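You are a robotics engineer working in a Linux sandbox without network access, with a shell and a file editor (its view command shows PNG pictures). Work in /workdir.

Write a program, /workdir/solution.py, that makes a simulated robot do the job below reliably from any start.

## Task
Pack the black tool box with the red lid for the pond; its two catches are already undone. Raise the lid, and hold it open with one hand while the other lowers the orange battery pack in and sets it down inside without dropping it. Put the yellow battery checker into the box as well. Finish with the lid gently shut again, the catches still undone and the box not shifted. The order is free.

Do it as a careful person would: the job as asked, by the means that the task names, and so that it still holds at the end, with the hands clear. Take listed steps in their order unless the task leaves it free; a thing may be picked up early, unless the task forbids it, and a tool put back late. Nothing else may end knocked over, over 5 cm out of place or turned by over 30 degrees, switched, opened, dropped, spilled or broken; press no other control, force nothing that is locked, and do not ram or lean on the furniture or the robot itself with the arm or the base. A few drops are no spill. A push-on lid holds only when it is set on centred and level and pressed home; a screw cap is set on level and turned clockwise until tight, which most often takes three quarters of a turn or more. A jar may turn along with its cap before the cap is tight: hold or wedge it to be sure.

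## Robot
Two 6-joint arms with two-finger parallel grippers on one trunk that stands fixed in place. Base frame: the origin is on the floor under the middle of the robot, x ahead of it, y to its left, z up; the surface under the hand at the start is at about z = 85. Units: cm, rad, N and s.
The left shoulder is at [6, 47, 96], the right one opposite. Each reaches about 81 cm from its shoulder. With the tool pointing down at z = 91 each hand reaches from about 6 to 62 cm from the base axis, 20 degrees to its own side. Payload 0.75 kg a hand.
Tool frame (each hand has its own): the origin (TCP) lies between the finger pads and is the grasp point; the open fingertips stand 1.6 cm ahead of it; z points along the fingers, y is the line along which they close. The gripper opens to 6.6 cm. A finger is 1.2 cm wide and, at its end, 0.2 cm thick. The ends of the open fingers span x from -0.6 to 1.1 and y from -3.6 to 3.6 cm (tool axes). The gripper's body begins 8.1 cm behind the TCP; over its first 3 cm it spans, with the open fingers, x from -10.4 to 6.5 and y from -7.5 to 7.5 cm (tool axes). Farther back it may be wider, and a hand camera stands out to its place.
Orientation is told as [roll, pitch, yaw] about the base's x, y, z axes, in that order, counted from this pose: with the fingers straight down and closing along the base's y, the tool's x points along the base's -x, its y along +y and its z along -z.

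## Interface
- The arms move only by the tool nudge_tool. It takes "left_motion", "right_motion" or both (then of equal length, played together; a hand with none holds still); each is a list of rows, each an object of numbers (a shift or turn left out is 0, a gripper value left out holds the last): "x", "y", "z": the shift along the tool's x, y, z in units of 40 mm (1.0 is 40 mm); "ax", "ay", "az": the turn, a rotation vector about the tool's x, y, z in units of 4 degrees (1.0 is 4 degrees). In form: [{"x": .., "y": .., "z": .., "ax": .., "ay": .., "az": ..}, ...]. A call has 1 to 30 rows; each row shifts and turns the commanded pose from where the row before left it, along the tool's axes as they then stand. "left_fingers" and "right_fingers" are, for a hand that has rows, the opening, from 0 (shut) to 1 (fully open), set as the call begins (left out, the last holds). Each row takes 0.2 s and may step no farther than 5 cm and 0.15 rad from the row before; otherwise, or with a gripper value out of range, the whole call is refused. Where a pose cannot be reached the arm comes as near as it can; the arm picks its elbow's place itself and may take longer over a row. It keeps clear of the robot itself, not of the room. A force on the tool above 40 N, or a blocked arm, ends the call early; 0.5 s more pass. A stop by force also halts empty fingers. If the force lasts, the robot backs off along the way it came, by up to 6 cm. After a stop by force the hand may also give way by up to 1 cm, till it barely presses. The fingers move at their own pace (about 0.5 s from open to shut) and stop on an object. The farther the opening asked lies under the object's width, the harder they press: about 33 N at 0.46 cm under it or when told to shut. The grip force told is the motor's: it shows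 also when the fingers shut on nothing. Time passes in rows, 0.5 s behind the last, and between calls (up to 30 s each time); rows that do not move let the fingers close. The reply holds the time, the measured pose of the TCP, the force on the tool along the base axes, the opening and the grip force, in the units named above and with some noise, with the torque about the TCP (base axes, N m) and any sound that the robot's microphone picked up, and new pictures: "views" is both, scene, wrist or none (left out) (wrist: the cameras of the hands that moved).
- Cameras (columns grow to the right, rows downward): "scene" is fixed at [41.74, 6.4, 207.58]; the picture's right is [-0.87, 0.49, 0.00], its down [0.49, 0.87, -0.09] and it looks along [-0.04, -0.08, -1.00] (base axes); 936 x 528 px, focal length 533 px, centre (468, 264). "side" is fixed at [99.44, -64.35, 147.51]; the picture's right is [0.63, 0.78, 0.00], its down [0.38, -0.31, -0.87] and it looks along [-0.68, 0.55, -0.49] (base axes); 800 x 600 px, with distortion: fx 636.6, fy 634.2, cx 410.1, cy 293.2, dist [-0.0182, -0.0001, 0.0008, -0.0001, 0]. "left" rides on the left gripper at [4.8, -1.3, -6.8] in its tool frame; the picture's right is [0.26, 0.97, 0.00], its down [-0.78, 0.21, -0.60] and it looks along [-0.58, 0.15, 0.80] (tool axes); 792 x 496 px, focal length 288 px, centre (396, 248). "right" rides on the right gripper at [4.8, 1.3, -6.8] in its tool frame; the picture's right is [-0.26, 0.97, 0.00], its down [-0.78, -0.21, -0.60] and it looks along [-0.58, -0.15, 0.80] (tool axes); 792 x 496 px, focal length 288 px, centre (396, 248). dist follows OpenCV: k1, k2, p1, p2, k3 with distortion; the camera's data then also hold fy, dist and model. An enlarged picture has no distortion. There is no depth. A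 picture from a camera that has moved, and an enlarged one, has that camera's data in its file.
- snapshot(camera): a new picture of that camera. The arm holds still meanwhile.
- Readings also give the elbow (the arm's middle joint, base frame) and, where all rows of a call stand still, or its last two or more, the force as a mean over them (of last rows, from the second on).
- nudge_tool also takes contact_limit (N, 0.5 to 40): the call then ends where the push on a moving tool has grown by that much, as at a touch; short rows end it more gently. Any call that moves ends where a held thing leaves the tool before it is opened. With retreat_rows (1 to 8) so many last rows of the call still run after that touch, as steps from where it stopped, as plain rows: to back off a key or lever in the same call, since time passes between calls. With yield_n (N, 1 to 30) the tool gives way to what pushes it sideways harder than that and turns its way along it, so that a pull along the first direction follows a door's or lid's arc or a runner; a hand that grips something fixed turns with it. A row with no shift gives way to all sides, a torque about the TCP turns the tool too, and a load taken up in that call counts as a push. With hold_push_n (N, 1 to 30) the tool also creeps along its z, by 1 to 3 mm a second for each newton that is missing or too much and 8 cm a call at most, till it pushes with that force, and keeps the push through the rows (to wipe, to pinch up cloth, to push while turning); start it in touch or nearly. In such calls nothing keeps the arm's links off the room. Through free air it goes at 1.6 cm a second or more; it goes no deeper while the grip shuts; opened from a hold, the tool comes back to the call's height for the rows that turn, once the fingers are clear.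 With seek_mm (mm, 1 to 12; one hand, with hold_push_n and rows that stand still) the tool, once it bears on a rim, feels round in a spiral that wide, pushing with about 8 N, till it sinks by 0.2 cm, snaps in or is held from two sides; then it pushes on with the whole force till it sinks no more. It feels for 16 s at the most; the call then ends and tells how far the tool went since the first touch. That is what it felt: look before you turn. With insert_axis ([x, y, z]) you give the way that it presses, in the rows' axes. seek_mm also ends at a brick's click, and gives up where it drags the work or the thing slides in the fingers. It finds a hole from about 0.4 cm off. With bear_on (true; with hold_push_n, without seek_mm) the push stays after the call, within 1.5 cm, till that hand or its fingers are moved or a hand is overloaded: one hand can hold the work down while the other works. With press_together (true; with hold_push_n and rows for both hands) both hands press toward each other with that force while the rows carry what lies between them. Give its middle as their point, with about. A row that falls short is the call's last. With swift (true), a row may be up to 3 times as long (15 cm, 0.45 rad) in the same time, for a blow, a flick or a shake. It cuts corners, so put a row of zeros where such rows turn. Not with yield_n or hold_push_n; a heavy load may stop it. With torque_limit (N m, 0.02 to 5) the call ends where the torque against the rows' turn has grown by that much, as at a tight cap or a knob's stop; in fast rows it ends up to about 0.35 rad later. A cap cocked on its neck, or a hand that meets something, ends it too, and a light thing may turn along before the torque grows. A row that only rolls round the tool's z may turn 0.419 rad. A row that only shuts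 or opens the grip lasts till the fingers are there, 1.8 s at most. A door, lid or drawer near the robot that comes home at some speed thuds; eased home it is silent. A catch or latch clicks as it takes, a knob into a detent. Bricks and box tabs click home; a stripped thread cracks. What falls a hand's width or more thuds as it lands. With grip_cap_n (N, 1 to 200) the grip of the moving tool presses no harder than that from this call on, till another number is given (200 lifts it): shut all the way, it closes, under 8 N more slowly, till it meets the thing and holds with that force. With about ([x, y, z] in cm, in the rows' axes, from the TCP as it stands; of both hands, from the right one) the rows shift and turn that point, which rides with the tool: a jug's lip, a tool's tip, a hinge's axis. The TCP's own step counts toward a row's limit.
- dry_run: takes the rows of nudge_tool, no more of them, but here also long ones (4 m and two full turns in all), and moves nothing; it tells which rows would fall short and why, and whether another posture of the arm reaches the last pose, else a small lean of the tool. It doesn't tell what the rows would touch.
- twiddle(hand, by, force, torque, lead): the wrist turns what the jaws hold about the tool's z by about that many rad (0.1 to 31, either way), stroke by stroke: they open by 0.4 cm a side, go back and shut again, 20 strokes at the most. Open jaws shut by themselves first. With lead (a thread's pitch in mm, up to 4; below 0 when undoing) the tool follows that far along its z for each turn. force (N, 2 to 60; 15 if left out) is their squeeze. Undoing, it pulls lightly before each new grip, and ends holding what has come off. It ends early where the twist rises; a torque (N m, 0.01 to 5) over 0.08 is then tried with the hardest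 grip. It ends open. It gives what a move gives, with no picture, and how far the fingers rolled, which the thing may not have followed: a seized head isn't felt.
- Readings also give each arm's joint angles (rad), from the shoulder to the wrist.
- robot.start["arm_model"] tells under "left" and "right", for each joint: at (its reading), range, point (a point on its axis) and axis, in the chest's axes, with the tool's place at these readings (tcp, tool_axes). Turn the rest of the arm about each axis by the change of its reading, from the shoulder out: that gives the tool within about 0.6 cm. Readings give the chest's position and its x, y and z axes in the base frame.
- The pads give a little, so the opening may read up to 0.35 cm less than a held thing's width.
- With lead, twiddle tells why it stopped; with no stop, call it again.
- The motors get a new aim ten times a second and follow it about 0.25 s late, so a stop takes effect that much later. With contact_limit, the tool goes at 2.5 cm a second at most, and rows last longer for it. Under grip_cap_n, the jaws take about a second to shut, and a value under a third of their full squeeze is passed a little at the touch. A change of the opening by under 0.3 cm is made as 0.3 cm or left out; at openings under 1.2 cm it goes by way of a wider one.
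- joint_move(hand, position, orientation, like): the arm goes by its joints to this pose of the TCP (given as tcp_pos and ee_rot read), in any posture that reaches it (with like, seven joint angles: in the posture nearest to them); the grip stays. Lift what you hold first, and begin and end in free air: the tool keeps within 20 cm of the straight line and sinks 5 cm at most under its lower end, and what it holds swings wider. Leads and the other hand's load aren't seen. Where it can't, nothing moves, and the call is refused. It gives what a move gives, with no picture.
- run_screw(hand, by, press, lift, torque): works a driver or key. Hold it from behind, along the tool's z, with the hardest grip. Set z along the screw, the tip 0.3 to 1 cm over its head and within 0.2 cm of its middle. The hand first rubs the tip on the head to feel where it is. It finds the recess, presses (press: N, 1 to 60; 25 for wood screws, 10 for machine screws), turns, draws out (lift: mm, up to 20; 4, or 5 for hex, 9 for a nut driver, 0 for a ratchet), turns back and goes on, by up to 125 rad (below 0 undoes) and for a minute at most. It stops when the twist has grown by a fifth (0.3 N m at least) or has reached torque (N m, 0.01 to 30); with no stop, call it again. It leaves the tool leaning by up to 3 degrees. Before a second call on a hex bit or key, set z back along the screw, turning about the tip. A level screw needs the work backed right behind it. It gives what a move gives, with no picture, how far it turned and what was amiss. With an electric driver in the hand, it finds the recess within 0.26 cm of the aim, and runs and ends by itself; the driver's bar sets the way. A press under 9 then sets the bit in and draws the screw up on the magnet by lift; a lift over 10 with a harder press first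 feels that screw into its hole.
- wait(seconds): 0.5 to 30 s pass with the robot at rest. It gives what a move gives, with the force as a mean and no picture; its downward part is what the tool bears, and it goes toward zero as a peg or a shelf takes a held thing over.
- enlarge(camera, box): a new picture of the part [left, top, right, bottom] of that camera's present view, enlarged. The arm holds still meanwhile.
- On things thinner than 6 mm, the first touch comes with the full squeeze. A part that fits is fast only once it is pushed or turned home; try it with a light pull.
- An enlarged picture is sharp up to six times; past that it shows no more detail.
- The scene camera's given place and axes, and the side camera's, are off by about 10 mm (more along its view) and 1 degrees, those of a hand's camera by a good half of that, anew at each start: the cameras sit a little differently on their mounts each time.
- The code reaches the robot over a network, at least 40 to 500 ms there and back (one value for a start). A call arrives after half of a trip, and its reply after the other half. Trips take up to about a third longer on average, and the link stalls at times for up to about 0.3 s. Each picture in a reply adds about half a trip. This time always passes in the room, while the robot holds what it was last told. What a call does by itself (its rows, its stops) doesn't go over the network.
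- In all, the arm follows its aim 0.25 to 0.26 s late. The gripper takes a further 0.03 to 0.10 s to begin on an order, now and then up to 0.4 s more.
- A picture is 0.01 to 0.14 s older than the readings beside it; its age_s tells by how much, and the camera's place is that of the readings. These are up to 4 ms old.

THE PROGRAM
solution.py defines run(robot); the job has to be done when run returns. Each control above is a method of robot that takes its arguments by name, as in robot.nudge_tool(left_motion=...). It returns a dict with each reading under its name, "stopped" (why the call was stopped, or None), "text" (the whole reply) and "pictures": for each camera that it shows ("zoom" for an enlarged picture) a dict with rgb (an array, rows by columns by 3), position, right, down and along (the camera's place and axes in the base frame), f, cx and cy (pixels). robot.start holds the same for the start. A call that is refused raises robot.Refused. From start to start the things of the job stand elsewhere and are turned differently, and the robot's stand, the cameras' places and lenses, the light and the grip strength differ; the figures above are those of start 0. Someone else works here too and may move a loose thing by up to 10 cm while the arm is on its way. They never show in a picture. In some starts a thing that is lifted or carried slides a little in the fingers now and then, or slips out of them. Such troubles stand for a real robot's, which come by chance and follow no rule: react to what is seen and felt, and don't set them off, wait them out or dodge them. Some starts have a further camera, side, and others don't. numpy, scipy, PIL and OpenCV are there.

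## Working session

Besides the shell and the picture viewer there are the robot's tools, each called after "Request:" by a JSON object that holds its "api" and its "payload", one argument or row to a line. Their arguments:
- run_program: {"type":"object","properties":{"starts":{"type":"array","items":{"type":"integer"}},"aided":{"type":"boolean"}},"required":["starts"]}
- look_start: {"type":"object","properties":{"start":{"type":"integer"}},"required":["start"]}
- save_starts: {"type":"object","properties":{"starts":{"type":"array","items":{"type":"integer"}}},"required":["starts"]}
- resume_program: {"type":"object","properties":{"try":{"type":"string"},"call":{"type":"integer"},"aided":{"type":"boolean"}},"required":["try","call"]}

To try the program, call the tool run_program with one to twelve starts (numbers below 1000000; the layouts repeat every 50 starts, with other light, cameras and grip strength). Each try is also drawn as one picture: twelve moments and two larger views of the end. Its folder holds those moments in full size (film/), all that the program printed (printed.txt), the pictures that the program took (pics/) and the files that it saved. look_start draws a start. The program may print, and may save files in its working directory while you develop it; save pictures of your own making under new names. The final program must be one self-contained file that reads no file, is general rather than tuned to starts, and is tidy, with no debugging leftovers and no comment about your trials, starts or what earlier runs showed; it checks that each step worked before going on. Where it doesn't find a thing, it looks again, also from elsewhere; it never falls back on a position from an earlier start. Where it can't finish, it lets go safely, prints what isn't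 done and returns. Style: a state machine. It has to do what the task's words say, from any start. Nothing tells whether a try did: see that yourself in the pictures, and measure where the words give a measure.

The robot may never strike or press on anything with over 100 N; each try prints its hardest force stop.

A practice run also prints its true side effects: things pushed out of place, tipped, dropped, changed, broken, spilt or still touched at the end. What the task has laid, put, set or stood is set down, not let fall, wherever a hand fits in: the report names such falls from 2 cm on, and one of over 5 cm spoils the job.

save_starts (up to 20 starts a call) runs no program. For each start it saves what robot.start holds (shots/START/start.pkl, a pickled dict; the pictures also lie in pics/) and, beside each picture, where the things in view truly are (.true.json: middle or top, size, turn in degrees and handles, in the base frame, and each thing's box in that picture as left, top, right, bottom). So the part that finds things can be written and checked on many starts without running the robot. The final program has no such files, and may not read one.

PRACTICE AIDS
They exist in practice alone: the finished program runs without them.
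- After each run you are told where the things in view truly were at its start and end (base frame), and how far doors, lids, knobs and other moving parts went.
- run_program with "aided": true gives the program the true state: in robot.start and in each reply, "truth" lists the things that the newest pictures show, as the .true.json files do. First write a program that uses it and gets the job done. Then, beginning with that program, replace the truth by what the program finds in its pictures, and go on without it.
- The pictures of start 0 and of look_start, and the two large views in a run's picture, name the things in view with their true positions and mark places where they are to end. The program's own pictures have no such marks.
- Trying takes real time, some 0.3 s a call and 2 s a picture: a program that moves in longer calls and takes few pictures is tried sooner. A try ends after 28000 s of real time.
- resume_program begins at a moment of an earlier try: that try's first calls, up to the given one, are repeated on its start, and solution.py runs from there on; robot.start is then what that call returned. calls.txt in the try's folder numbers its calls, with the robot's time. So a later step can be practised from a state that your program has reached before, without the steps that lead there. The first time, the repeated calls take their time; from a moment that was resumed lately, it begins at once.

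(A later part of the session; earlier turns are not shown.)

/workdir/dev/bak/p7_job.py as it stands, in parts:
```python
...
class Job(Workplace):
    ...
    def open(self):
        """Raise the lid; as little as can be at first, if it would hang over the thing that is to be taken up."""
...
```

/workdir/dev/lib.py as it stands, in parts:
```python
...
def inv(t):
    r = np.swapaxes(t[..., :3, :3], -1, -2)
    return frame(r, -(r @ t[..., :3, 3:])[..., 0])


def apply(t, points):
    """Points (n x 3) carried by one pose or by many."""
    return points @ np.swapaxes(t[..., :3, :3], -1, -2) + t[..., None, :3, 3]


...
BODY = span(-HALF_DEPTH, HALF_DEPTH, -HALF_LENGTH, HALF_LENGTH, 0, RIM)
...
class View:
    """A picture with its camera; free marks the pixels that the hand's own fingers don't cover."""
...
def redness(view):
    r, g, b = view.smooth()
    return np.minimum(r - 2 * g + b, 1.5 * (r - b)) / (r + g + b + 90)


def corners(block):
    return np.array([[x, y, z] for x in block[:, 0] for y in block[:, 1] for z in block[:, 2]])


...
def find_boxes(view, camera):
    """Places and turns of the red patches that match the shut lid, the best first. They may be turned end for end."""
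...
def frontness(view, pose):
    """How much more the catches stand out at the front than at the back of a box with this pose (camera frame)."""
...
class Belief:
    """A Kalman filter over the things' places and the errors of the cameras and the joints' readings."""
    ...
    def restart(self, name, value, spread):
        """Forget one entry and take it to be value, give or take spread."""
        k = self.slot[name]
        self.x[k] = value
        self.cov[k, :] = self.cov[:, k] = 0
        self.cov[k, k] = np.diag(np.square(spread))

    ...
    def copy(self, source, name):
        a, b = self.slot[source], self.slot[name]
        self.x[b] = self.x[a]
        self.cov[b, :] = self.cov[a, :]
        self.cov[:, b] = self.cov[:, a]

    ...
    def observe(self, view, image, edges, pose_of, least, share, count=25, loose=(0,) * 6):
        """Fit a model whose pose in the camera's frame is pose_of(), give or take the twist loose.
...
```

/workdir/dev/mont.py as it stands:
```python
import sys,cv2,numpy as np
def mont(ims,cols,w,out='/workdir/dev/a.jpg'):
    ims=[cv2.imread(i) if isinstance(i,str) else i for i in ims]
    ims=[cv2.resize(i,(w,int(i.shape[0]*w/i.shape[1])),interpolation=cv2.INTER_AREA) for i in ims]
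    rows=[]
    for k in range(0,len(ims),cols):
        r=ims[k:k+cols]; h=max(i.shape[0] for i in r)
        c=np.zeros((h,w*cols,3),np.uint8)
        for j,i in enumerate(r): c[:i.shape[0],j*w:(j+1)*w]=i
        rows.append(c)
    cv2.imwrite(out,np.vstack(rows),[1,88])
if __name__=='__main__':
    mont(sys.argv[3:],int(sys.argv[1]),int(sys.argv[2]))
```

```bash
cd /workdir/dev; python3 summ.py 028; grep -v "stow plan\|PARK" ../runs/028_start167/log.txt | cut -c1-190 | tail -n +60 | grep -v "fit .* True" | head -90
```

```text
028_start167 | c↓102.8@-0(t1), l+bar, c↓85.3@75(t1), STOP 147  stopped in row 4 (left hand): the force on the tool passed it, !#147 stopped in row 4 (left hand): the force on the tool passed its limit at 40 N (the readings are from after the stop); the commanded pose is now the measured one, TEXT 152 ; short by 0.5 cm and 0.035 rad), TEXT 153 ; short by 1.5 cm and 0.035 rad), TEXT 154 ; short by 1.4 cm and 0.035 rad), TEXT 157 ; short by 0.7 cm and 0.035 rad), TEXT 158 ; short by 1.2 cm and 0.087 rad), TEXT 159 ; short by 1.2 cm and 0.087 rad), TEXT 162 ; short by 0.7 cm and 0.052 rad), TEXT 163 ); short by 1.1 cm and 0.07 rad), TEXT 164 ); short by 1.1 cm and 0.07 rad), p↓85.4@96(t0), TEXT 206 ; short by 0.8 cm and 0.035 rad), PARK 247 RESYNC, r+lip | maxshift 1.6 liderr 2.8 end -0.0 0.11 0.4 0.6 badfits 1 body 3 / 38 calls 289 pics 95 real 668 cpu 49 | The box is packed and shut.
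028_start175 | MV33, !#37 the pack isn't where it was, MV51, p↓103.3@-0(t2), r+bar, p↓85.6@79(t0), c↓85.6@79(t1) | maxshift 0.8 liderr 1.9 end -0.0 -0.12 0.3 0.1 badfits 0 body 15 / 18 calls 226 pics 71 real 619 cpu 51 | The box is packed and shut.
028_start209 | MV30, MV31, !#33 the checker isn't where it was, c↓102.8@-0(t3), l-bar, c↓85.6@76(t1), p↓85.6@76(t1) | maxshift 1.4 liderr 1.4 end -0.0 0.32 -0.48 1.2 badfits 0 body 12 / 18 calls 219 pics 68 real 554 cpu 45 | The box is packed and shut.
028_start303 | r+bar, c↓85.3@91(t0), l+bar, p↓85.7@77(t1) | maxshift 0.7 liderr 2.7 end -0.0 0.38 0.09 -1.1 badfits 0 body 23 / 33 calls 251 pics 87 real 592 cpu 44 | The box is packed and shut.
#90 turn_lid l+bar 20 w 2.0 bel lid 17.8 shift [0.15 0.62] 0.3 [lid 17.9 shift [0.21 0.7 ] 0.6]
      fit 95 False 0 0.0 [0. 0. 0.] [0. 0. 0.] BODY
      fit 95 False 19 0.73 [-0.   0.  -1.3] [-0.1 -3.8  0. ] BODY
   TEXT 96 2.05 times; it has an f, cx and cy of its own
      fit 96 False 0 0.0 [0. 0. 0.] [0. 0. 0.] BODY
#96 turn_lid l+bar 40 w 2.01 bel lid 38.6 shift [0.11 0.37] 0.7 [lid 38.0 shift [0.01 0.6 ] 0.6]
      fit 102 False 16 0.94 [ 0.  -0.   0.1] [0.1 0.2 0. ] BODY
      fit 102 False 15 0.94 [-0.  -0.   0.9] [0.  0.2 0. ] BODY
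   TEXT 103 2.04 times; it has an f, cx and cy of its own
      fit 103 False 12 0.8 [ 0. -0.  0.] [0.  0.1 0. ] BODY
#103 turn_lid l+bar 60 w 2.01 bel lid 55.5 shift [0.03 0.9 ] 0.9 [lid 54.8 shift [0.01 1.21] 1.1]
      fit 109 False 16 0.84 [ 0.  -0.   0.1] [0.  0.3 0. ] BODY
      fit 109 False 17 0.89 [ 0.  -0.   0.3] [0.  0.3 0. ] BODY
   TEXT 110 1.81 times; it has an f, cx and cy of its own
      fit 110 False 17 0.89 [0. 0. 0.] [0.  0.1 0. ] BODY
#110 turn_lid l+bar 80 w 1.99 bel lid 74.2 shift [0.18 1.48] 0.6 [lid 74.0 shift [0.11 1.6 ] 0.6]
      fit 114 False 17 0.89 [ 0.  -0.   0.1] [0.  0.3 0. ] BODY
      fit 114 False 17 0.89 [ 0.  -0.   0.4] [0.  0.3 0. ] BODY
   TEXT 115 1.80 times; it has an f, cx and cy of its own
      fit 115 False 18 0.95 [ 0.  0. -0.] [-0.  0.  0.] BODY
#115 turn_lid l+bar 80 w 1.91 bel lid 74.9 shift [0.19 1.47] 0.6 [lid 74.7 shift [0.11 1.6 ] 0.6]
      fit 119 False 17 0.89 [ 0.  -0.   0.1] [0.  0.3 0. ] BODY
      fit 119 False 17 0.89 [ 0.  -0.   0.4] [0.  0.3 0. ] BODY
      fit 120 False 18 0.95 [ 0.  0. -0.] [-0.  0.  0.] BODY
#120 turn_lid l+bar 80 w 1.78 bel lid 74.9 shift [0.19 1.46] 0.6 [lid 74.7 shift [0.11 1.6 ] 0.6]
      fit 121 False 18 0.95 [ 0.  0. -0.] [-0.  0.  0.] BODY
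      fit 121 False 18 0.95 [ 0.   0.  -0.1] [-0.  0.  0.] BODY
      fit 122 False 19 1.0 [ 0.  0. -0.] [-0.  0.  0.] BODY
#131 see_load [-0.02 -0.27] 1 true tilt 1 [lid 75.2 shift [0.11 1.6 ] 0.6]
#135 leave z 85.35 checker bel [35.8   3.78] 60 true [35.2, 3.5, 87.0] 60.0 tilt 1 foot 85.4 [lid 75.2 shift [0.11 1.6 ] 0.6]
#144 see_thing False h2.2 L0.4 checker bel [35.8   3.78] 60 true [35.2, 3.5, 86.9] 60.0 tilt 0 foot 85.4 [lid 75.3 shift [0.11 1.5 ] 0.6]
   TEXT 146 2.30 times; it has an f, cx and cy of its own
#146 see_thing True h2.2 L0.4 checker bel [35.77  3.86] 60 true [35.2, 3.5, 86.9] 60.0 tilt 0 foot 85.4 [lid 75.3 shift [0.11 1.5 ] 0.6]
#146 choose raise_lid pack right l+bar 80 [lid 75.3 shift [0.11 1.5 ] 0.6]
   STOP 147 stopped in row 4 (left hand): the force on the tool passed its limit at 40 N (the readings are from after the stop); the commanded pose is now the measured one
   TEXT 147 stops so far: 1, the hardest at 40 N
   TEXT 147 stopped in row 4 (left hand): the force on the tool passed its limit at 40 N (the readings are from after the stop); the commanded pose is now the measured one
#147 turn_lid RAISES stopped in row 4 (left hand): the force on the tool passed its limit at 40 N (the readings are from after the stop); the commanded pose is now the measured one
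#147 setback stopped in row 4 (left hand): the force on the tool passed its limit at 40 N (the readings are from after the stop); the commanded pose is now the measured one -> recover [lid 7
      fit 149 False 19 1.0 [ 0.   0.  -0.2] [-0.  0. -0.] BODY
      fit 149 False 19 1.0 [ 0.   0.  -0.2] [-0.  0. -0.] BODY
#149 recover choose state 152 bel lid 76.5 shift [0.4  1.62] 0.8 [lid 74.6 shift [0.11 1.5 ] 0.6]
#149 choose raise_lid pack right l+bar 100 [lid 74.6 shift [0.11 1.5 ] 0.6]
   TEXT 152 left hand out of reach, approached as far as the arm can: row 4 (row 4: joint 5 at its end (1 is at the shoulder); short by 0.5 cm and 0.035 rad)
   TEXT 153 left hand out of reach, approached as far as the arm can: row 1 (row 1: joint 5 at its end (1 is at the shoulder); short by 1.5 cm and 0.035 rad)
   TEXT 154 left hand out of reach, approached as far as the arm can: row 1 (row 1: joint 5 at its end (1 is at the shoulder); short by 1.4 cm and 0.035 rad)
      fit 155 False 19 1.0 [ 0.  -0.   0.3] [0.  0.3 0. ] BODY
      fit 155 False 19 1.0 [ 0.  -0.   1.2] [0.  0.3 0. ] BODY
   TEXT 156 1.63 times; it has an f, cx and cy of its own
      fit 156 False 16 0.84 [ 0.  -0.   0.2] [0.  0.3 0. ] BODY
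#156 turn_lid l+bar 100 w 1.63 bel lid 95.6 shift [-0.16  0.18] 0.7 [lid 94.5 shift [0.31 0.5 ] 0.6]
   TEXT 157 left hand out of reach, approached as far as the arm can: row 1 (row 1: joint 5 at its end (1 is at the shoulder); short by 0.7 cm and 0.035 rad)
   TEXT 158 left hand out of reach, approached as far as the arm can: row 1 (row 1: joint 5 at its end (1 is at the shoulder); short by 1.2 cm and 0.087 rad)
   TEXT 159 left hand out of reach, approached as far as the arm can: row 1 (row 1: joint 5 at its end (1 is at the shoulder); short by 1.2 cm and 0.087 rad)
      fit 160 False 19 1.0 [ 0.  -0.   0.3] [0.  0.3 0. ] BODY
      fit 160 False 19 1.0 [-0.  -0.   1.1] [0.  0.4 0. ] BODY
   TEXT 161 1.62 times; it has an f, cx and cy of its own
      fit 161 False 17 0.89 [ 0.  -0.   0.2] [0.  0.4 0. ] BODY
#161 turn_lid l+bar 100 w 1.62 bel lid 96.1 shift [-0.13 -0.03] 0.5 [lid 95.0 shift [0.41 0.3 ] 0.6]
   TEXT 162 left hand out of reach, approached as far as the arm can: row 1 (row 1: joint 5 at its end (1 is at the shoulder); short by 0.7 cm and 0.052 rad)
   TEXT 163 left hand out of reach, approached as far as the arm can: row 1 (row 1: joint 5 at its end (1 is at the shoulder); short by 1.1 cm and 0.07 rad)
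   TEXT 164 left hand out of reach, approached as far as the arm can: row 1 (row 1: joint 5 at its end (1 is at the shoulder); short by 1.1 cm and 0.07 rad)
      fit 165 False 19 1.0 [ 0.  -0.   0.3] [0.  0.4 0. ] BODY
      fit 165 False 19 1.0 [-0.  -0.   0.9] [0.  0.4 0. ] BODY
      fit 166 False 19 1.0 [-0.   0.  -0.1] [-0.  -0.2 -0. ] BODY
#166 turn_lid l+bar 100 w 1.63 bel lid 96.8 shift [ 0.68 -0.43] 0.3 [lid 95.7 shift [ 0.51 -0.1 ] 0.6]
#168 see_thing True h5.1 L0.0 pack bel [ 44.09 -30.22] 96 true [43.3, -30.8, 87.5] -84.0 tilt 0 foot 85.0 [lid 95.8 shift [ 0.51 -0.2 ] 0.6]
#172 see_thing True h5.1 L0.0 pack bel [ 44.05 -30.28] 96 true [43.3, -30.8, 87.5] -84.0 tilt 0 foot 85.0 [lid 95.9 shift [ 0.51 -0.2 ] 0.6]
#176 see_load [-0.03  0.21] -0 true tilt 0 [lid 95.9 shift [ 0.51 -0.2 ] 0.6]
#180 see_load [-0.03  0.3 ] -1 true tilt 0 [lid 95.9 shift [ 0.51 -0.2 ] 0.6]
#180 pick True right tilt 24 w 2.76 pack bel [-0.03  0.3 ] -1 true [43.5, -33.0, 95.5] -84.0 tilt 0 foot 93.0 [lid 95.9 shift [ 0.51 -0.2 ] 0.6]
      fit 181 False 18 0.95 [-0.  -0.   0.2] [ 0.  -0.2 -0. ] BODY
      fit 181 False 19 1.0 [-0.  -0.   0.5] [ 0.  -0.2 -0. ] BODY
      fit 182 False 19 1.0 [-0.   0.  -0.1] [-0.  -0.2 -0. ] BODY
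#192 see_load [-0.04  0.33] -1 true tilt 2 [lid 96.0 shift [ 0.51 -0.3 ] 0.6]
#194 leave z 85.38 pack bel [46.82  3.15] 57 true [46.2, 2.7, 88.0] -123.0 tilt 0 foot 85.4 [lid 96.0 shift [ 0.51 -0.3 ] 0.6]
#204 see_thing True h5.1 L0.4 pack bel [46.77  3.28] 57 true [46.2, 2.7, 87.9] -123.0 tilt 0 foot 85.4 [lid 96.1 shift [ 0.51 -0.3 ] 0.6]
#204 choose shut  [lid 96.1 shift [ 0.51 -0.3 ] 0.6]
   TEXT 206 left hand out of reach, approached as far as the arm can: row 2 (row 2: joint 5 at its end (1 is at the shoulder); short by 0.8 cm and 0.035 rad)
#212 turn_lid l+bar 74 w 1.66 bel lid 75.9 shift [-0.18 -0.66] -0.4 [lid 74.4 shift [-0.51 -0.2 ] -0.6]
      fit 218 False 0 0.0 [-0.   0.  -0.1] [-0. -0. -0.] BODY
      fit 218 False 21 0.95 [-0.   0.  -0.8] [-0.7 -0.2 -0. ] BODY
   TEXT 219 2.07 times; it has an f, cx and cy of its own
      fit 219 False 16 0.67 [-0.  0.  0.] [-0.  0. -0.] BODY
#219 turn_lid l+bar 52 w 1.63 bel lid 52.5 shift [-0.2  -0.06] -1.5 [lid 49.7 shift [-0.42  0.6 ] -1.7]
   TEXT 225 2.11 times; it has an f, cx and cy of its own
#225 turn_lid l+bar 29 w 1.63 bel lid 28.6 shift [-0.17  0.18] -1.6 [lid 27.2 shift [-0.32  0.6 ] -1.7]
   TEXT 232 2.16 times; it has an f, cx and cy of its own
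#232 turn_lid l+bar 7 w 1.66 bel lid 5.0 shift [-0.3   0.18] -0.1 [lid 6.2 shift [-0.31 -0.  ] -1.1]
   TEXT 241 2.17 times; it has an f, cx and cy of its own
```

```bash
cd /workdir/runs; tail -n 75 027_start209/calls.txt | awk '{printf "%s:%s:%s  ",$1,$2,substr($4,1,4)}'; echo; ls 027_start209/pics | tail -40 | tr '\n' ' '; ls 027_start209/film
```

```text
149:312.3:snap  150:313.7:nudg  151:314.8:nudg  152:316.5:nudg  153:316.7:snap  154:317.1:snap  155:317.6:enla  156:326.9:nudg  157:328.4:nudg  158:329.7:nudg  159:330.8:nudg  160:331.9:nudg  161:333.4:nudg  162:334.5:nudg  163:335.8:nudg  164:337.1:nudg  165:337.4:snap  166:338.6:nudg  167:340.7:nudg  168:342.5:nudg  169:344.0:nudg  170:345.1:nudg  171:346.4:nudg  172:347.7:nudg  173:349.0:nudg  174:350.4:nudg  175:351.9:nudg  176:352.1:snap  177:358.8:nudg  178:359.0:enla  179:361.2:nudg  180:362.7:nudg  181:364.2:nudg  182:364.4:snap  183:365.1:enla  184:366.9:nudg  185:368.4:nudg  186:369.9:nudg  187:370.1:snap  188:370.7:enla  189:372.5:nudg  190:374.0:nudg  191:376.3:nudg  192:376.5:snap  193:377.1:enla  194:383.3:nudg  195:385.0:nudg  196:385.2:snap  197:387.3:nudg  198:388.4:nudg  199:389.5:nudg  200:389.7:snap  201:390.2:enla  202:397.2:nudg  203:401.7:nudg  204:405.0:nudg  205:407.5:nudg  206:410.0:nudg  207:412.5:nudg  208:415.0:nudg  209:416.8:nudg  210:416.9:snap  211:417.5:enla  212:419.4:nudg  213:421.1:nudg  214:422.4:nudg  215:423.5:nudg  216:423.7:snap  217:424.3:enla  218:431.3:nudg  219:433.1:join  220:439.9:nudg  221:440.9:nudg  222:441.1:snap  223:441.7:enla  
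181_scene.json 181_scene.png 182_zoom.json 182_zoom.png 193_right.json 193_right.png 204_right.json 204_right.png 207_zoom.json 207_zoom.png 211_scene.json 211_scene.png 212_zoom.json 212_zoom.png 216_scene.json 216_scene.png 217_zoom.json 217_zoom.png 221_scene.json 221_scene.png 222_zoom.json 222_zoom.png 225_scene.json 225_scene.png 229_scene.json 229_scene.png 230_zoom.json 230_zoom.png 240_scene.json 240_scene.png 241_zoom.json 241_zoom.png 246_scene.json 246_scene.png 247_zoom.json 247_zoom.png 252_scene.json 252_scene.png 253_zoom.json 253_zoom.png 00_0s.png
01_16s.png
02_62s.png
03_79s.png
04_120s.png
05_173s.png
06_221s.png
07_256s.png
08_317s.png
09_370s.png
10_424s.png
11_442s.png
```

```bash
cd /workdir/runs; for r in 016 017 018 019 020 021 022 024 025 026 028; do echo "run $r: n=$(ls -d ${r}_* | wc -l) heard: $(grep -l HEARD ${r}_*/log.txt 2>/dev/null | sed 's/.*start//;s/.log.txt//' | tr '\n' ' ')  stops: $(grep -l ' STOP' ${r}_*/log.txt 2>/dev/null | sed 's/.*start//;s/.log.txt//' | tr '\n' ' ') relift: $(grep -l 'lifted and lowered' ${r}_*/printed.txt | sed 's/.*start//;s/.printed.txt//' | tr '\n' ' ')"; done; grep -c "lifted and" 023_*/printed.txt; grep -v "stow plan\|PARK" 028_start167/log.txt | cut -c1-170 | grep -v "fit \|TEXT" | tail -14; ls 028_start167/fit_1[01]*
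```

```text
run 016: n=10 heard: 20 27 33 8 9   stops: 34  relift: 33 8 9 
run 017: n=8 heard:   stops:  relift: 
run 018: n=6 heard: 13   stops: 13  relift: 
run 019: n=1 heard:   stops:  relift: 
run 020: n=1 heard:   stops:  relift: 
run 021: n=8 heard:   stops:  relift: 
run 022: n=7 heard: 15 22 23 26 29 31 32   stops:  relift: 15 
run 024: n=2 heard: 408   stops:  relift: 408 
run 025: n=1 heard:   stops:  relift: 
run 026: n=6 heard:   stops:  relift: 
run 028: n=4 heard:   stops: 167  relift: 167 
023_start100/printed.txt:0
023_start151/printed.txt:0
023_start202/printed.txt:0
023_start253/printed.txt:1
023_start304/printed.txt:0
023_start355/printed.txt:0
023_start408/printed.txt:0
023_start459/printed.txt:0
023_start510/printed.txt:0
023_start566/printed.txt:0
023_start617/printed.txt:0
023_start668/printed.txt:0
#212 turn_lid l+bar 74 w 1.66 bel lid 75.9 shift [-0.18 -0.66] -0.4 [lid 74.4 shift [-0.51 -0.2 ] -0.6]
#219 turn_lid l+bar 52 w 1.63 bel lid 52.5 shift [-0.2  -0.06] -1.5 [lid 49.7 shift [-0.42  0.6 ] -1.7]
#225 turn_lid l+bar 29 w 1.63 bel lid 28.6 shift [-0.17  0.18] -1.6 [lid 27.2 shift [-0.32  0.6 ] -1.7]
#232 turn_lid l+bar 7 w 1.66 bel lid 5.0 shift [-0.3   0.18] -0.1 [lid 6.2 shift [-0.31 -0.  ] -1.1]
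#241 ease_home l+bar w 1.64 bel lid 1.3 shift [-0.23 -0.97] -0.0 [lid 2.2 shift [-0.21 -1.1 ] -0.6]
#246 unpinch l+bar bel lid -0.5 shift [-0.23 -1.06] -0.4 [lid -0.0 shift [-0.21 -1.2 ] -0.6]
#264 pinch r+lip w 0.86 err [-0.09 -0.    0.07] [lid 2.9 shift [-0.1 -0.6] 0.0]
#268 turn_lid r+lip 10 w 0.83 bel lid 13.7 shift [-0.25 -0.08] 0.0 [lid 12.9 shift [-0.1  0.2] 0.0]
#273 turn_lid r+lip 10 w 0.8 bel lid 8.2 shift [0.16 0.26] 0.4 [lid 7.5 shift [0.11 0.5 ] 0.6]
#273 shut bel lid 8.2 shift [0.16 0.26] 0.4 [lid 7.5 shift [0.11 0.5 ] 0.6]
#280 ease_home r+lip w 0.85 bel lid -0.6 shift [0.11 0.44] 0.4 [lid 0.0 shift [0.11 0.4 ] 0.6]
#285 unpinch r+lip bel lid -0.7 shift [0.13 0.49] 0.4 [lid -0.0 shift [0.11 0.4 ] 0.6]
#289 shut bel lid -0.7 shift [0.13 0.49] 0.4 [lid -0.0 shift [0.11 0.4 ] 0.6]
calls 289 pics 95 real 668 cpu 49
028_start167/fit_102_13.jpg
028_start167/fit_102_14.jpg
028_start167/fit_102_15.jpg
028_start167/fit_102_16.jpg
028_start167/fit_103_17.jpg
028_start167/fit_109_18.jpg
028_start167/fit_109_19.jpg
028_start167/fit_110_20.jpg
028_start167/fit_114_21.jpg
028_start167/fit_114_22.jpg
028_start167/fit_114_23.jpg
028_start167/fit_114_24.jpg
028_start167/fit_115_25.jpg
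028_start167/fit_119_26.jpg
028_start167/fit_119_27.jpg
```

```bash
cd /workdir/dev; python3 mont.py 2 800 ../runs/028_start167/fit_109_18.jpg ../runs/028_start167/fit_110_20.jpg ../runs/028_start167/fit_115_25.jpg ../runs/028_start167/film/07*.png; ls ../runs/028_start167/film; for s in 175 303; do echo $s; tail -n 130 ../runs/027_start$s/calls.txt | awk '{printf "%s:%.1f%s ",$1,$2-p,substr($4,1,1); p=$2}'; echo; done
```

```text
00_0s.png
01_29s.png
02_79s.png
03_120s.png
04_179s.png
05_228s.png
06_288s.png
07_372s.png
08_408s.png
09_423s.png
10_472s.png
11_487s.png
175
184:392.9n 185:1.4n 186:2.8n 187:1.9n 188:1.8n 189:1.4n 190:1.4n 191:1.4n 192:1.5n 193:1.7n 194:1.4n 195:1.8n 196:0.4s 197:7.1n 198:0.3e 199:2.5n 200:1.7n 201:1.6n 202:0.3s 203:0.9e 204:2.2n 205:1.7n 206:2.0n 207:1.2n 208:1.3n 209:0.4s 210:0.8e 211:2.3n 212:2.6n 213:2.3n 214:1.3n 215:1.5n 216:0.4s 217:0.8e 218:7.2n 219:6.9n 220:2.5n 221:2.5n 222:1.4n 223:1.8n 224:1.4n 225:0.4s 226:0.8e 227:2.2n 228:2.1n 229:1.2n 230:0.4s 231:0.9e 232:7.0n 233:0.3s 234:0.9e 235:8.5n 236:1.3n 237:1.2n 238:0.4s 239:1.0e 240:0.7s 241:2.3n 242:1.4n 243:0.4s 244:1.8n 245:1.9n 246:2.8n 247:1.5n 248:1.2n 249:0.4s 250:0.8e 251:2.4n 252:1.3n 253:1.2n 254:0.4s 255:0.8e 256:3.1n 257:1.2n 258:1.2n 259:0.5s 260:0.8e 261:7.3n 262:3.8n 263:1.8n 264:1.7n 265:2.6n 266:1.5n 267:0.4s 268:0.7e 269:2.2n 270:1.8n 271:1.3n 272:0.5s 273:0.8e 274:7.0n 275:0.4s 276:0.9e 277:8.4n 278:1.3n 279:0.3s 280:0.8e 281:0.7s 282:2.2n 283:0.5s 284:1.7n 285:1.3n 286:1.3n 287:1.4n 288:1.2n 289:1.9n 290:2.5n 291:1.3n 292:1.4n 293:0.3s 294:0.9e 295:2.7n 296:1.2n 297:1.3n 298:0.3s 299:0.8e 300:7.2n 301:5.4n 302:1.8n 303:1.5n 304:1.3n 305:0.4s 306:0.8e 307:2.2n 308:2.1n 309:0.5s 310:0.8e 311:7.0n 312:0.5s 313:0.8e 
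303
216:361.5n 217:1.6n 218:1.3n 219:1.0n 220:0.9n 221:0.1s 222:0.4e 223:1.8n 224:1.3n 225:1.0n 226:1.0n 227:0.0s 228:0.5e 229:1.6n 230:1.3n 231:0.1s 232:0.3e 233:1.6n 234:2.1n 235:1.0n 236:1.1n 237:0.0s 238:0.4e 239:1.7n 240:1.0n 241:0.9n 242:0.1s 243:0.4e 244:6.7n 245:6.6n 246:1.5n 247:4.0n 248:2.4n 249:2.3n 250:2.4n 251:2.3n 252:2.4n 253:2.6n 254:0.0s 255:0.4e 256:1.7n 257:1.6n 258:1.1n 259:0.1s 260:0.3e 261:8.2n 262:0.0s 263:0.4e 264:6.6n 265:0.0s 266:0.4e 267:0.3s 268:1.6n 269:0.9n 270:1.0n 271:1.0n 272:0.0s 273:1.8n 274:1.0n 275:0.9n 276:1.6n 277:1.9n 278:1.7n 279:1.0n 280:0.9n 281:0.1s 282:0.4e 283:1.7n 284:1.0n 285:0.1s 286:0.3e 287:6.8n 288:1.1n 289:3.0n 290:2.0n 291:2.4n 292:3.0n 293:1.7n 294:0.1s 295:0.4e 296:1.7n 297:1.6n 298:0.9n 299:0.1s 300:0.4e 301:6.5n 302:0.1s 303:0.3e 304:6.5n 305:0.1s 306:0.3e 307:0.3s 308:1.3n 309:1.0n 310:1.0n 311:0.0s 312:2.0n 313:0.9n 314:1.0n 315:0.9n 316:1.0n 317:1.0n 318:1.5n 319:1.6n 320:1.7n 321:1.0n 322:1.0n 323:0.0s 324:0.4e 325:2.3n 326:1.0n 327:0.9n 328:0.1s 329:0.3e 330:6.8n 331:5.7n 332:3.8n 333:2.6n 334:2.3n 335:1.6n 336:0.0s 337:0.4e 338:1.7n 339:1.6n 340:1.0n 341:0.0s 342:0.3e 343:6.8n 344:0.1s 345:0.3e 
```

View /workdir/dev/a.jpg

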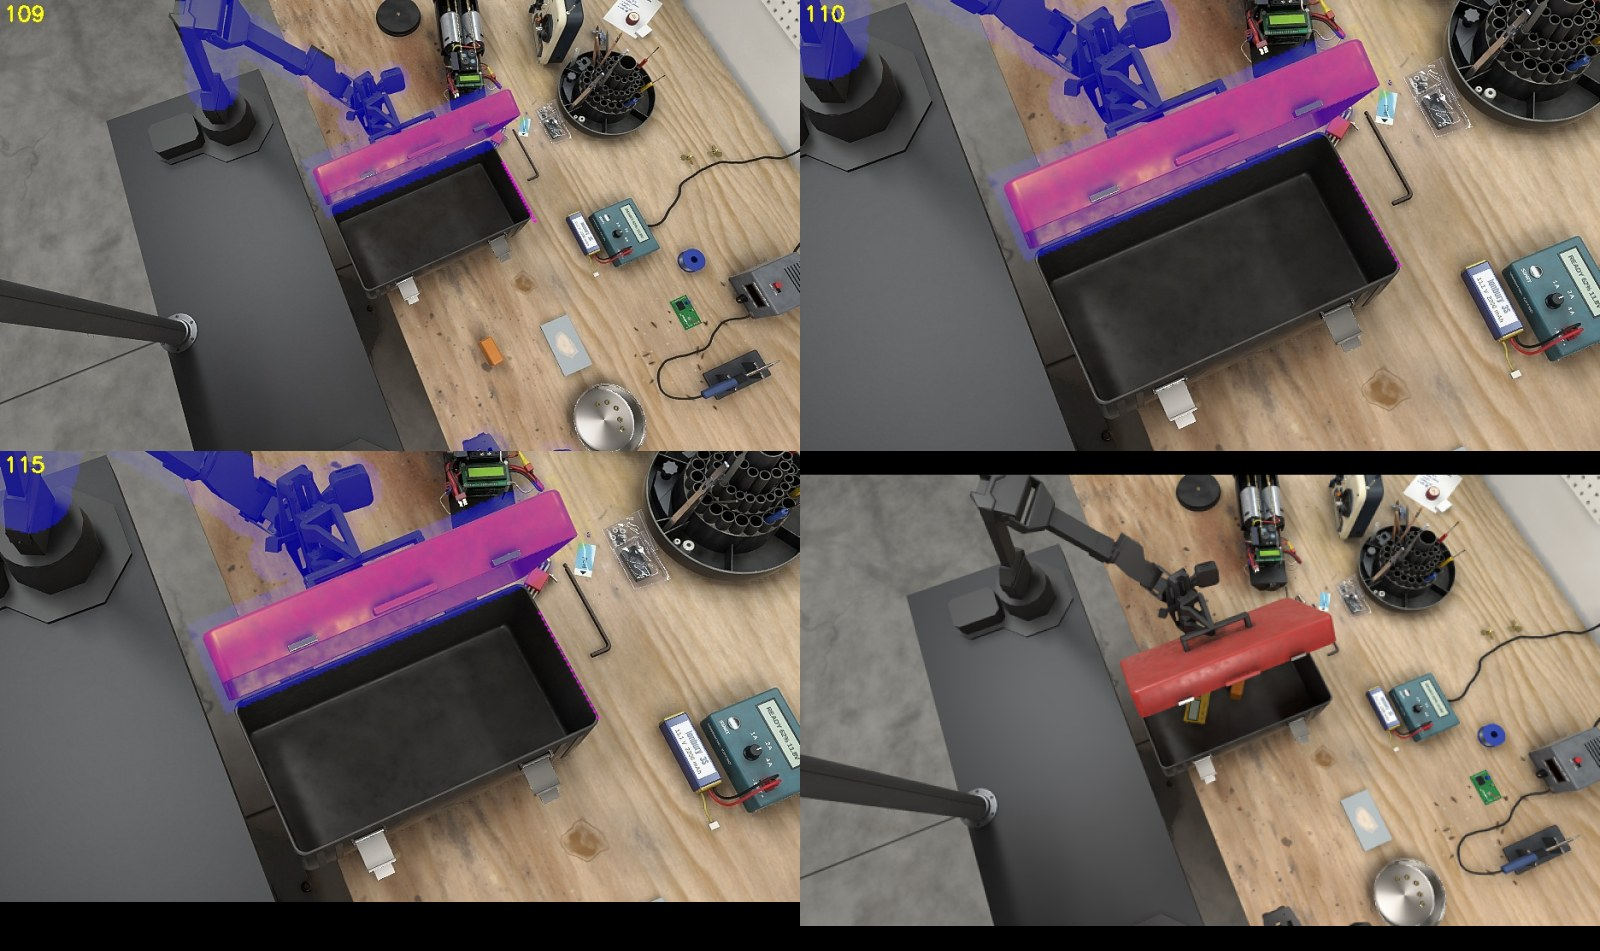

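```bash
cd /workdir/dev; cat p[1-7]_*.py > lib.py; cat ../runs/027_start175/pics/$(ls ../runs/027_start175/pics | grep zoom.json | head -1); cat > an27.py <<'E'
import sys,glob,json
from lib import *
from PIL import Image
np.set_printoptions(suppress=True,precision=2)
def load(f):
    j=json.load(open(f[:-4]+'.json')); j=j.get('camera',j) if isinstance(j.get('camera'),dict) else j
    j['rgb']=np.array(Image.open(f).convert('RGB')); return View(j)
for d in sys.argv[1:]:
    fs=sorted(glob.glob(f'/workdir/runs/{d}/pics/*zoom.png')); v=load(fs[0])
    b=Belief(); b.restart('scene',np.zeros(6),[1e-4]*6)
    place=find_boxes(v,v.pose)[0]; b.restart('box',place,[2,2,.05]); b['box'][2]+=np.pi*(frontness(v,inv(v.pose)@b.place('box'))<0)
    b.observe(v,redness(v),lid_edges,lambda:inv(v.pose)@b.place('lid'),.03,.4); first=b['box'].copy(); P=b.place('box'); print(d,first)
    for f in fs[-int(16):]:
        v=load(f); b.restart('box',first,[1,1,.03]); b.restart('lid',[.03],[.05])
        r=b.observe(v,redness(v),lid_edges,lambda:inv(v.pose)@b.place('lid'),.03,.4)
        e=np.linalg.norm(apply(b.place('box')-P,corners(BODY)),axis=1).max()
        print(' ',f[-12:-9],r.good,r.count,round(r.share,2),'lid',np.degrees(b['lid']),(b['box']-first)*[1,1,57.3],'err %.2f'%e)
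E
python3 an27.py 027_start175 027_start303 027_start167 023_start253
```

```text
{"position": [27.68, -5.24, 201.79], "right": [0.7022, -0.712, 0.0], "down": [-0.7072, -0.6974, -0.1159], "along": [0.0825, 0.0813, -0.9933], "f": 1044.4, "cx": 375.5, "cy": 247.2, "age_s": 0.058}027_start175 [41.78 -4.34  1.74]
  259 True 121 0.54 lid [-1.63] [-0.57  0.29  1.84] err 1.33
  264 True 121 0.54 lid [-1.63] [-0.57  0.29  1.83] err 1.32
  267 True 175 0.78 lid [-1.63] [-0.57  0.33  1.56] err 1.25
  272 True 126 0.56 lid [-2.02] [-1.01  0.24  1.4 ] err 1.50
  283 True 129 0.53 lid [4.41] [ 0.51 -1.22 -0.47] err 1.50
  288 True 102 0.45 lid [1.02] [ 0.43 -0.41 -1.47] err 1.17
  293 True 110 0.48 lid [2.16] [ 0.   -0.26 -0.68] err 0.52
  301 True 108 0.48 lid [-2.04] [-0.56 -0.17 -0.42] err 0.69
  306 True 125 0.55 lid [-2.29] [-0.12 -0.11 -0.36] err 0.29
  309 True 175 0.77 lid [-1.69] [-0.1  -0.08 -0.28] err 0.23
  313 True 119 0.53 lid [-1.87] [-0.58 -0.16 -0.45] err 0.71
  327 True 124 0.51 lid [4.73] [ 0.19 -0.7  -0.4 ] err 0.87
  332 True 108 0.47 lid [1.14] [ 0.21 -0.54 -0.25] err 0.68
  339 True 111 0.49 lid [-2.11] [-0.09 -0.16  0.03] err 0.20
  343 True 127 0.56 lid [-1.37] [-0.17 -0.12  0.02] err 0.21
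  346 True 167 0.74 lid [-1.59] [ 0.37 -0.06  0.16] err 0.42
027_start303 [40.38 -0.62  6.18]
  271 True 130 0.52 lid [7.86] [ 0.2  -0.06  0.58] err 0.43
  284 True 142 0.58 lid [-0.88] [1.17 0.42 1.38] err 1.78
  289 True 176 0.72 lid [-2.21] [1.27 0.43 1.29] err 1.85
  292 True 178 0.73 lid [-2.35] [1.3  0.47 0.96] err 1.76
  295 True 181 0.74 lid [-2.45] [1.28 0.49 0.82] err 1.70
  311 True 123 0.5 lid [8.21] [-0.9  -0.08  0.9 ] err 1.25
  315 True 139 0.56 lid [5.36] [-0.26  0.09 -0.11] err 0.32
  324 True 155 0.64 lid [-2.01] [ 0.75 -0.03 -1.85] err 1.45
  329 True 166 0.68 lid [-2.48] [ 0.74 -0.03 -1.79] err 1.41
  332 True 177 0.73 lid [-2.35] [ 0.75 -0.04 -1.72] err 1.40
  335 True 182 0.75 lid [-2.55] [ 0.73 -0.04 -1.75] err 1.39
  353 True 139 0.56 lid [7.39] [-1.05  0.02  0.18] err 1.11
  358 True 136 0.55 lid [3.43] [-0.14 -0.15  0.13] err 0.25
  366 True 159 0.65 lid [-2.51] [ 0.23  0.29 -0.1 ] err 0.41
  371 True 172 0.7 lid [-2.46] [0.24 0.28 0.01] err 0.37
  374 True 184 0.75 lid [-2.41] [0.24 0.26 0.12] err 0.39
027_start167 [42.36 -0.37  4.74]
  143 False 25 0.11 lid [1.72] [0. 0. 0.] err 0.00
  171 False 13 0.05 lid [1.72] [0. 0. 0.] err 0.00
  189 False 14 0.06 lid [1.72] [0. 0. 0.] err 0.00
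  219 False 14 0.06 lid [1.72] [0. 0. 0.] err 0.00
  227 False 32 0.14 lid [1.72] [0. 0. 0.] err 0.00
  233 False 48 0.21 lid [1.72] [0. 0. 0.] err 0.00
  240 True 125 0.5 lid [5.3] [ 0.2   0.26 -0.27] err 0.43
  247 True 113 0.51 lid [-2.77] [0.56 0.26 0.5 ] err 0.78
  252 True 125 0.56 lid [-2.65] [0.55 0.26 0.48] err 0.76
  255 True 139 0.57 lid [-0.48] [ 0.38 -0.23 -0.69] err 0.69
  259 True 124 0.56 lid [-2.67] [0.55 0.25 0.49] err 0.76
  273 True 128 0.51 lid [9.16] [ 0.93  0.8  -0.93] err 1.57
  278 True 134 0.54 lid [5.95] [ 0.13  0.05 -0.49] err 0.31
  285 True 141 0.58 lid [-0.47] [ 0.23 -0.03 -0.39] err 0.34
  290 True 138 0.56 lid [-0.48] [ 0.24 -0.02 -0.37] err 0.34
  294 True 134 0.55 lid [-0.44] [ 0.23 -0.03 -0.38] err 0.34
023_start253 [40.73 -2.56  6.2 ]
  187 False 35 0.18 lid [1.72] [0. 0. 0.] err 0.00
  190 False 0 0.0 lid [1.72] [0. 0. 0.] err 0.00
  207 False 0 0.0 lid [1.72] [0. 0. 0.] err 0.00
  236 False 17 0.1 lid [1.72] [0. 0. 0.] err 0.00
  240 False 35 0.14 lid [1.72] [0. 0. 0.] err 0.00
  245 True 152 0.62 lid [4.84] [-0.28  0.04 -1.17] err 0.72
  249 True 147 0.6 lid [6.39] [-0.17  0.02 -0.98] err 0.55
  260 True 171 0.7 lid [-0.05] [0.36 0.13 0.37] err 0.53
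  264 True 185 0.76 lid [-0.26] [0.37 0.13 0.28] err 0.50
  267 True 215 0.88 lid [-0.08] [0.38 0.13 0.43] err 0.57
  270 True 201 0.83 lid [-0.12] [0.38 0.14 0.37] err 0.54
  288 True 151 0.61 lid [8.67] [-0.89 -0.36  0.78] err 1.26
  292 True 158 0.64 lid [5.2] [ 0.27  0.08 -0.56] err 0.50
  299 True 169 0.7 lid [0.05] [ 0.72  0.1  -0.7 ] err 0.99
  303 True 202 0.83 lid [-0.12] [ 0.77  0.12 -0.8 ] err 1.09
  305 True 216 0.89 lid [-0.09] [ 0.78  0.11 -0.7 ] err 1.05
```

```bash
cd /workdir/dev; cat exp3.py; ls ../runs | sed 's/_start.*//' | uniq -c | tr '\n' ' '; for f in ../runs/01[0-5]_*; do grep -l "pace\|speed" $f/printed.txt $f/log.txt 2>/dev/null; done
```

```text
def run(robot):
    np.set_printoptions(suppress=True,precision=2,linewidth=170)
    r=robot.snapshot(camera='scene')
    def lid(r): return [t for t in r['truth'] if t['name']=='tool box lid'][0]
    def now(): return lid(robot.snapshot(camera='scene'))['now']
    L=lid(r); piv=np.array(L['pivot']); ax=np.array(L['axis'],float)
    hand='left'
    ST=dict(robot.wait(seconds=.5),**{k:v for k,v in START.items()})
    kin=Kinematics(ST,hand)
    def go(poses):
        nonlocal C,R
        rows=[]; heard=''
        for p in poses:
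            v=untwist(inv(C)@p); C=p
            rows.append(dict(zip(("ax","ay","az","x","y","z"),map(float,np.concatenate([np.degrees(v[:3]),v[3:]])/4))))
        for k in range(0,len(rows),30):
            R=robot.nudge_tool(left_motion=rows[k:k+30]); heard+='T' if 'heard' in R['text'] else '.'
        return heard
    R=ST; C=C0=read_pose(R,hand); bend=np.sign(kin.from_readings(R[hand+'_joint angles'])[4])
    def at(deg): return frame(p=piv)@twist(np.r_[ax*np.radians(deg),0,0,0])@frame(p=-piv)@C0
    rng=np.random.default_rng(0)
    def arc(a,b,v): return go([at(x) for x in np.linspace(a,b,int(abs(a-b)/v/.2)+2)[1:]])
    arc(0,7,8); print('up',now()); arc(7,-1,8); print('down',now())
    for k in range(14):
        arc(-1-.25*k,-1.25-.25*k,2); print(np.degrees(kin.from_readings(R[hand+'_joint angles'])),R['left_tcp_pos'])
    print(now()); arc(-4.5,7,8)
    for v in (2,1):
        out=[]
        for k in range(12):
            e=rng.uniform(-2,-1); arc(7,e,6)
            if k<2: print('from',now())
            q=kin.inverse(C,bend); way=at(e-7)[:3,3]-C[:3,3]
            J=np.array([untwist(inv(C)@kin.forward(q+d)) for d in 1e-4*np.eye(6)]).T/1e-4
            A=np.vstack([J[3:],2*J[:3],np.diag([4,200,15,1,1,1])])
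            dq=np.linalg.lstsq(A,np.r_[C[:3,:3].T@way,np.zeros(9)],rcond=None)[0]
            if k==0: print('dq',np.degrees(dq),way,kin.forward(q+dq)[:3,3]-C[:3,3])
            out.append(go(kin.forward(q+np.linspace(0,1,int(7/v/.2)+1)[1:,None]*dq)))
            if k<3: print('to',now())
            go([blend(C,at(7),s) for s in np.linspace(0,1,8)[1:]])
        print(v,out)

START={'arm_model': {'left': {'at': [-0.00087, -0.33737, 0.0, 1.58546, -0.00122, 1.89962, 0.00017], 'range': [[-3.05433, 3.05433], [-1.81514, 1.22173], [0.0, 0.0], [0.03491, 3.10669], [-3.05433, 3.05433], [-1.8326, 2.19911], [-3.05433, 3.05433]], 'point': [[6.0, 47.0, -4.8], [6.0, 47.0, 0.0], [6.0, 47.0, 0.0], [1.69, 47.0, 30.28], [20.66, 47.01, 36.62], [30.14, 47.02, 39.8], [30.08, 47.03, 29.32]], 'axis': [[0.0, 0.0, -1.0], [-0.0009, 1.0, 0.0], [0.0, 0.0, 0.0], [-0.0009, 1.0, 0.0], [-0.9484, -0.0008, -0.3172], [-0.0012, 1.0, 0.0012], [0.0061, -0.0012, 1.0]], 'slides': [False, False, False, False, False, False, False], 'tcp': [30.03, 47.04, 19.82], 'tool_axes': [[-1.0, -0.0023, 0.0053], [-0.0023, 1.0, 0.0012], [-0.0053, 0.0012, -1.0]]}, 'right': {'at': [0.00017, -0.33545, 0.0, 1.58476, 0.00157, 1.90101, -0.00332], 'range': [[-3.05433, 3.05433], [-1.81514, 1.22173], [0.0, 0.0], [0.03491, 3.10669], [-3.05433, 3.05433], [-1.8326, 2.19911], [-3.05433, 3.05433]], 'point': [[6.0, -47.0, -4.81], [6.0, -47.0, 0.0], [6.0, -47.0, 0.0], [1.75, -47.0, 30.29], [20.72, -47.0, 36.61], [30.21, -47.0, 39.77], [30.12, -46.98, 29.29]], 'axis': [[0.0, 0.0, 1.0], [-0.0002, 1.0, 0.0], [0.0, 0.0, 0.0], [-0.0002, 1.0, 0.0], [0.9488, 0.0002, 0.316], [-0.0007, 1.0, 0.0015], [-0.0087, 0.0015, -1.0]], 'slides': [False, False, False, False, False, False, False], 'tcp': [30.04, -46.97, 19.79], 'tool_axes': [[-1.0, -0.0032, 0.0079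], [-0.0032, 1.0, 0.0015], [-0.0079, 0.0015, -1.0]]}}, 'chest position': [0.01, 0.01, 95.99]}
      1 003       1 004       2 005       1 006       1 007       2 008       2 009       3 010       4 011       1 012       1 013       1 014       1 015      10 016       8 017       6 018       1 019       1 020       8 021       7 022      12 023       2 024       1 025       6 026      12 027       4 028 ../runs/012_start2/printed.txt
```

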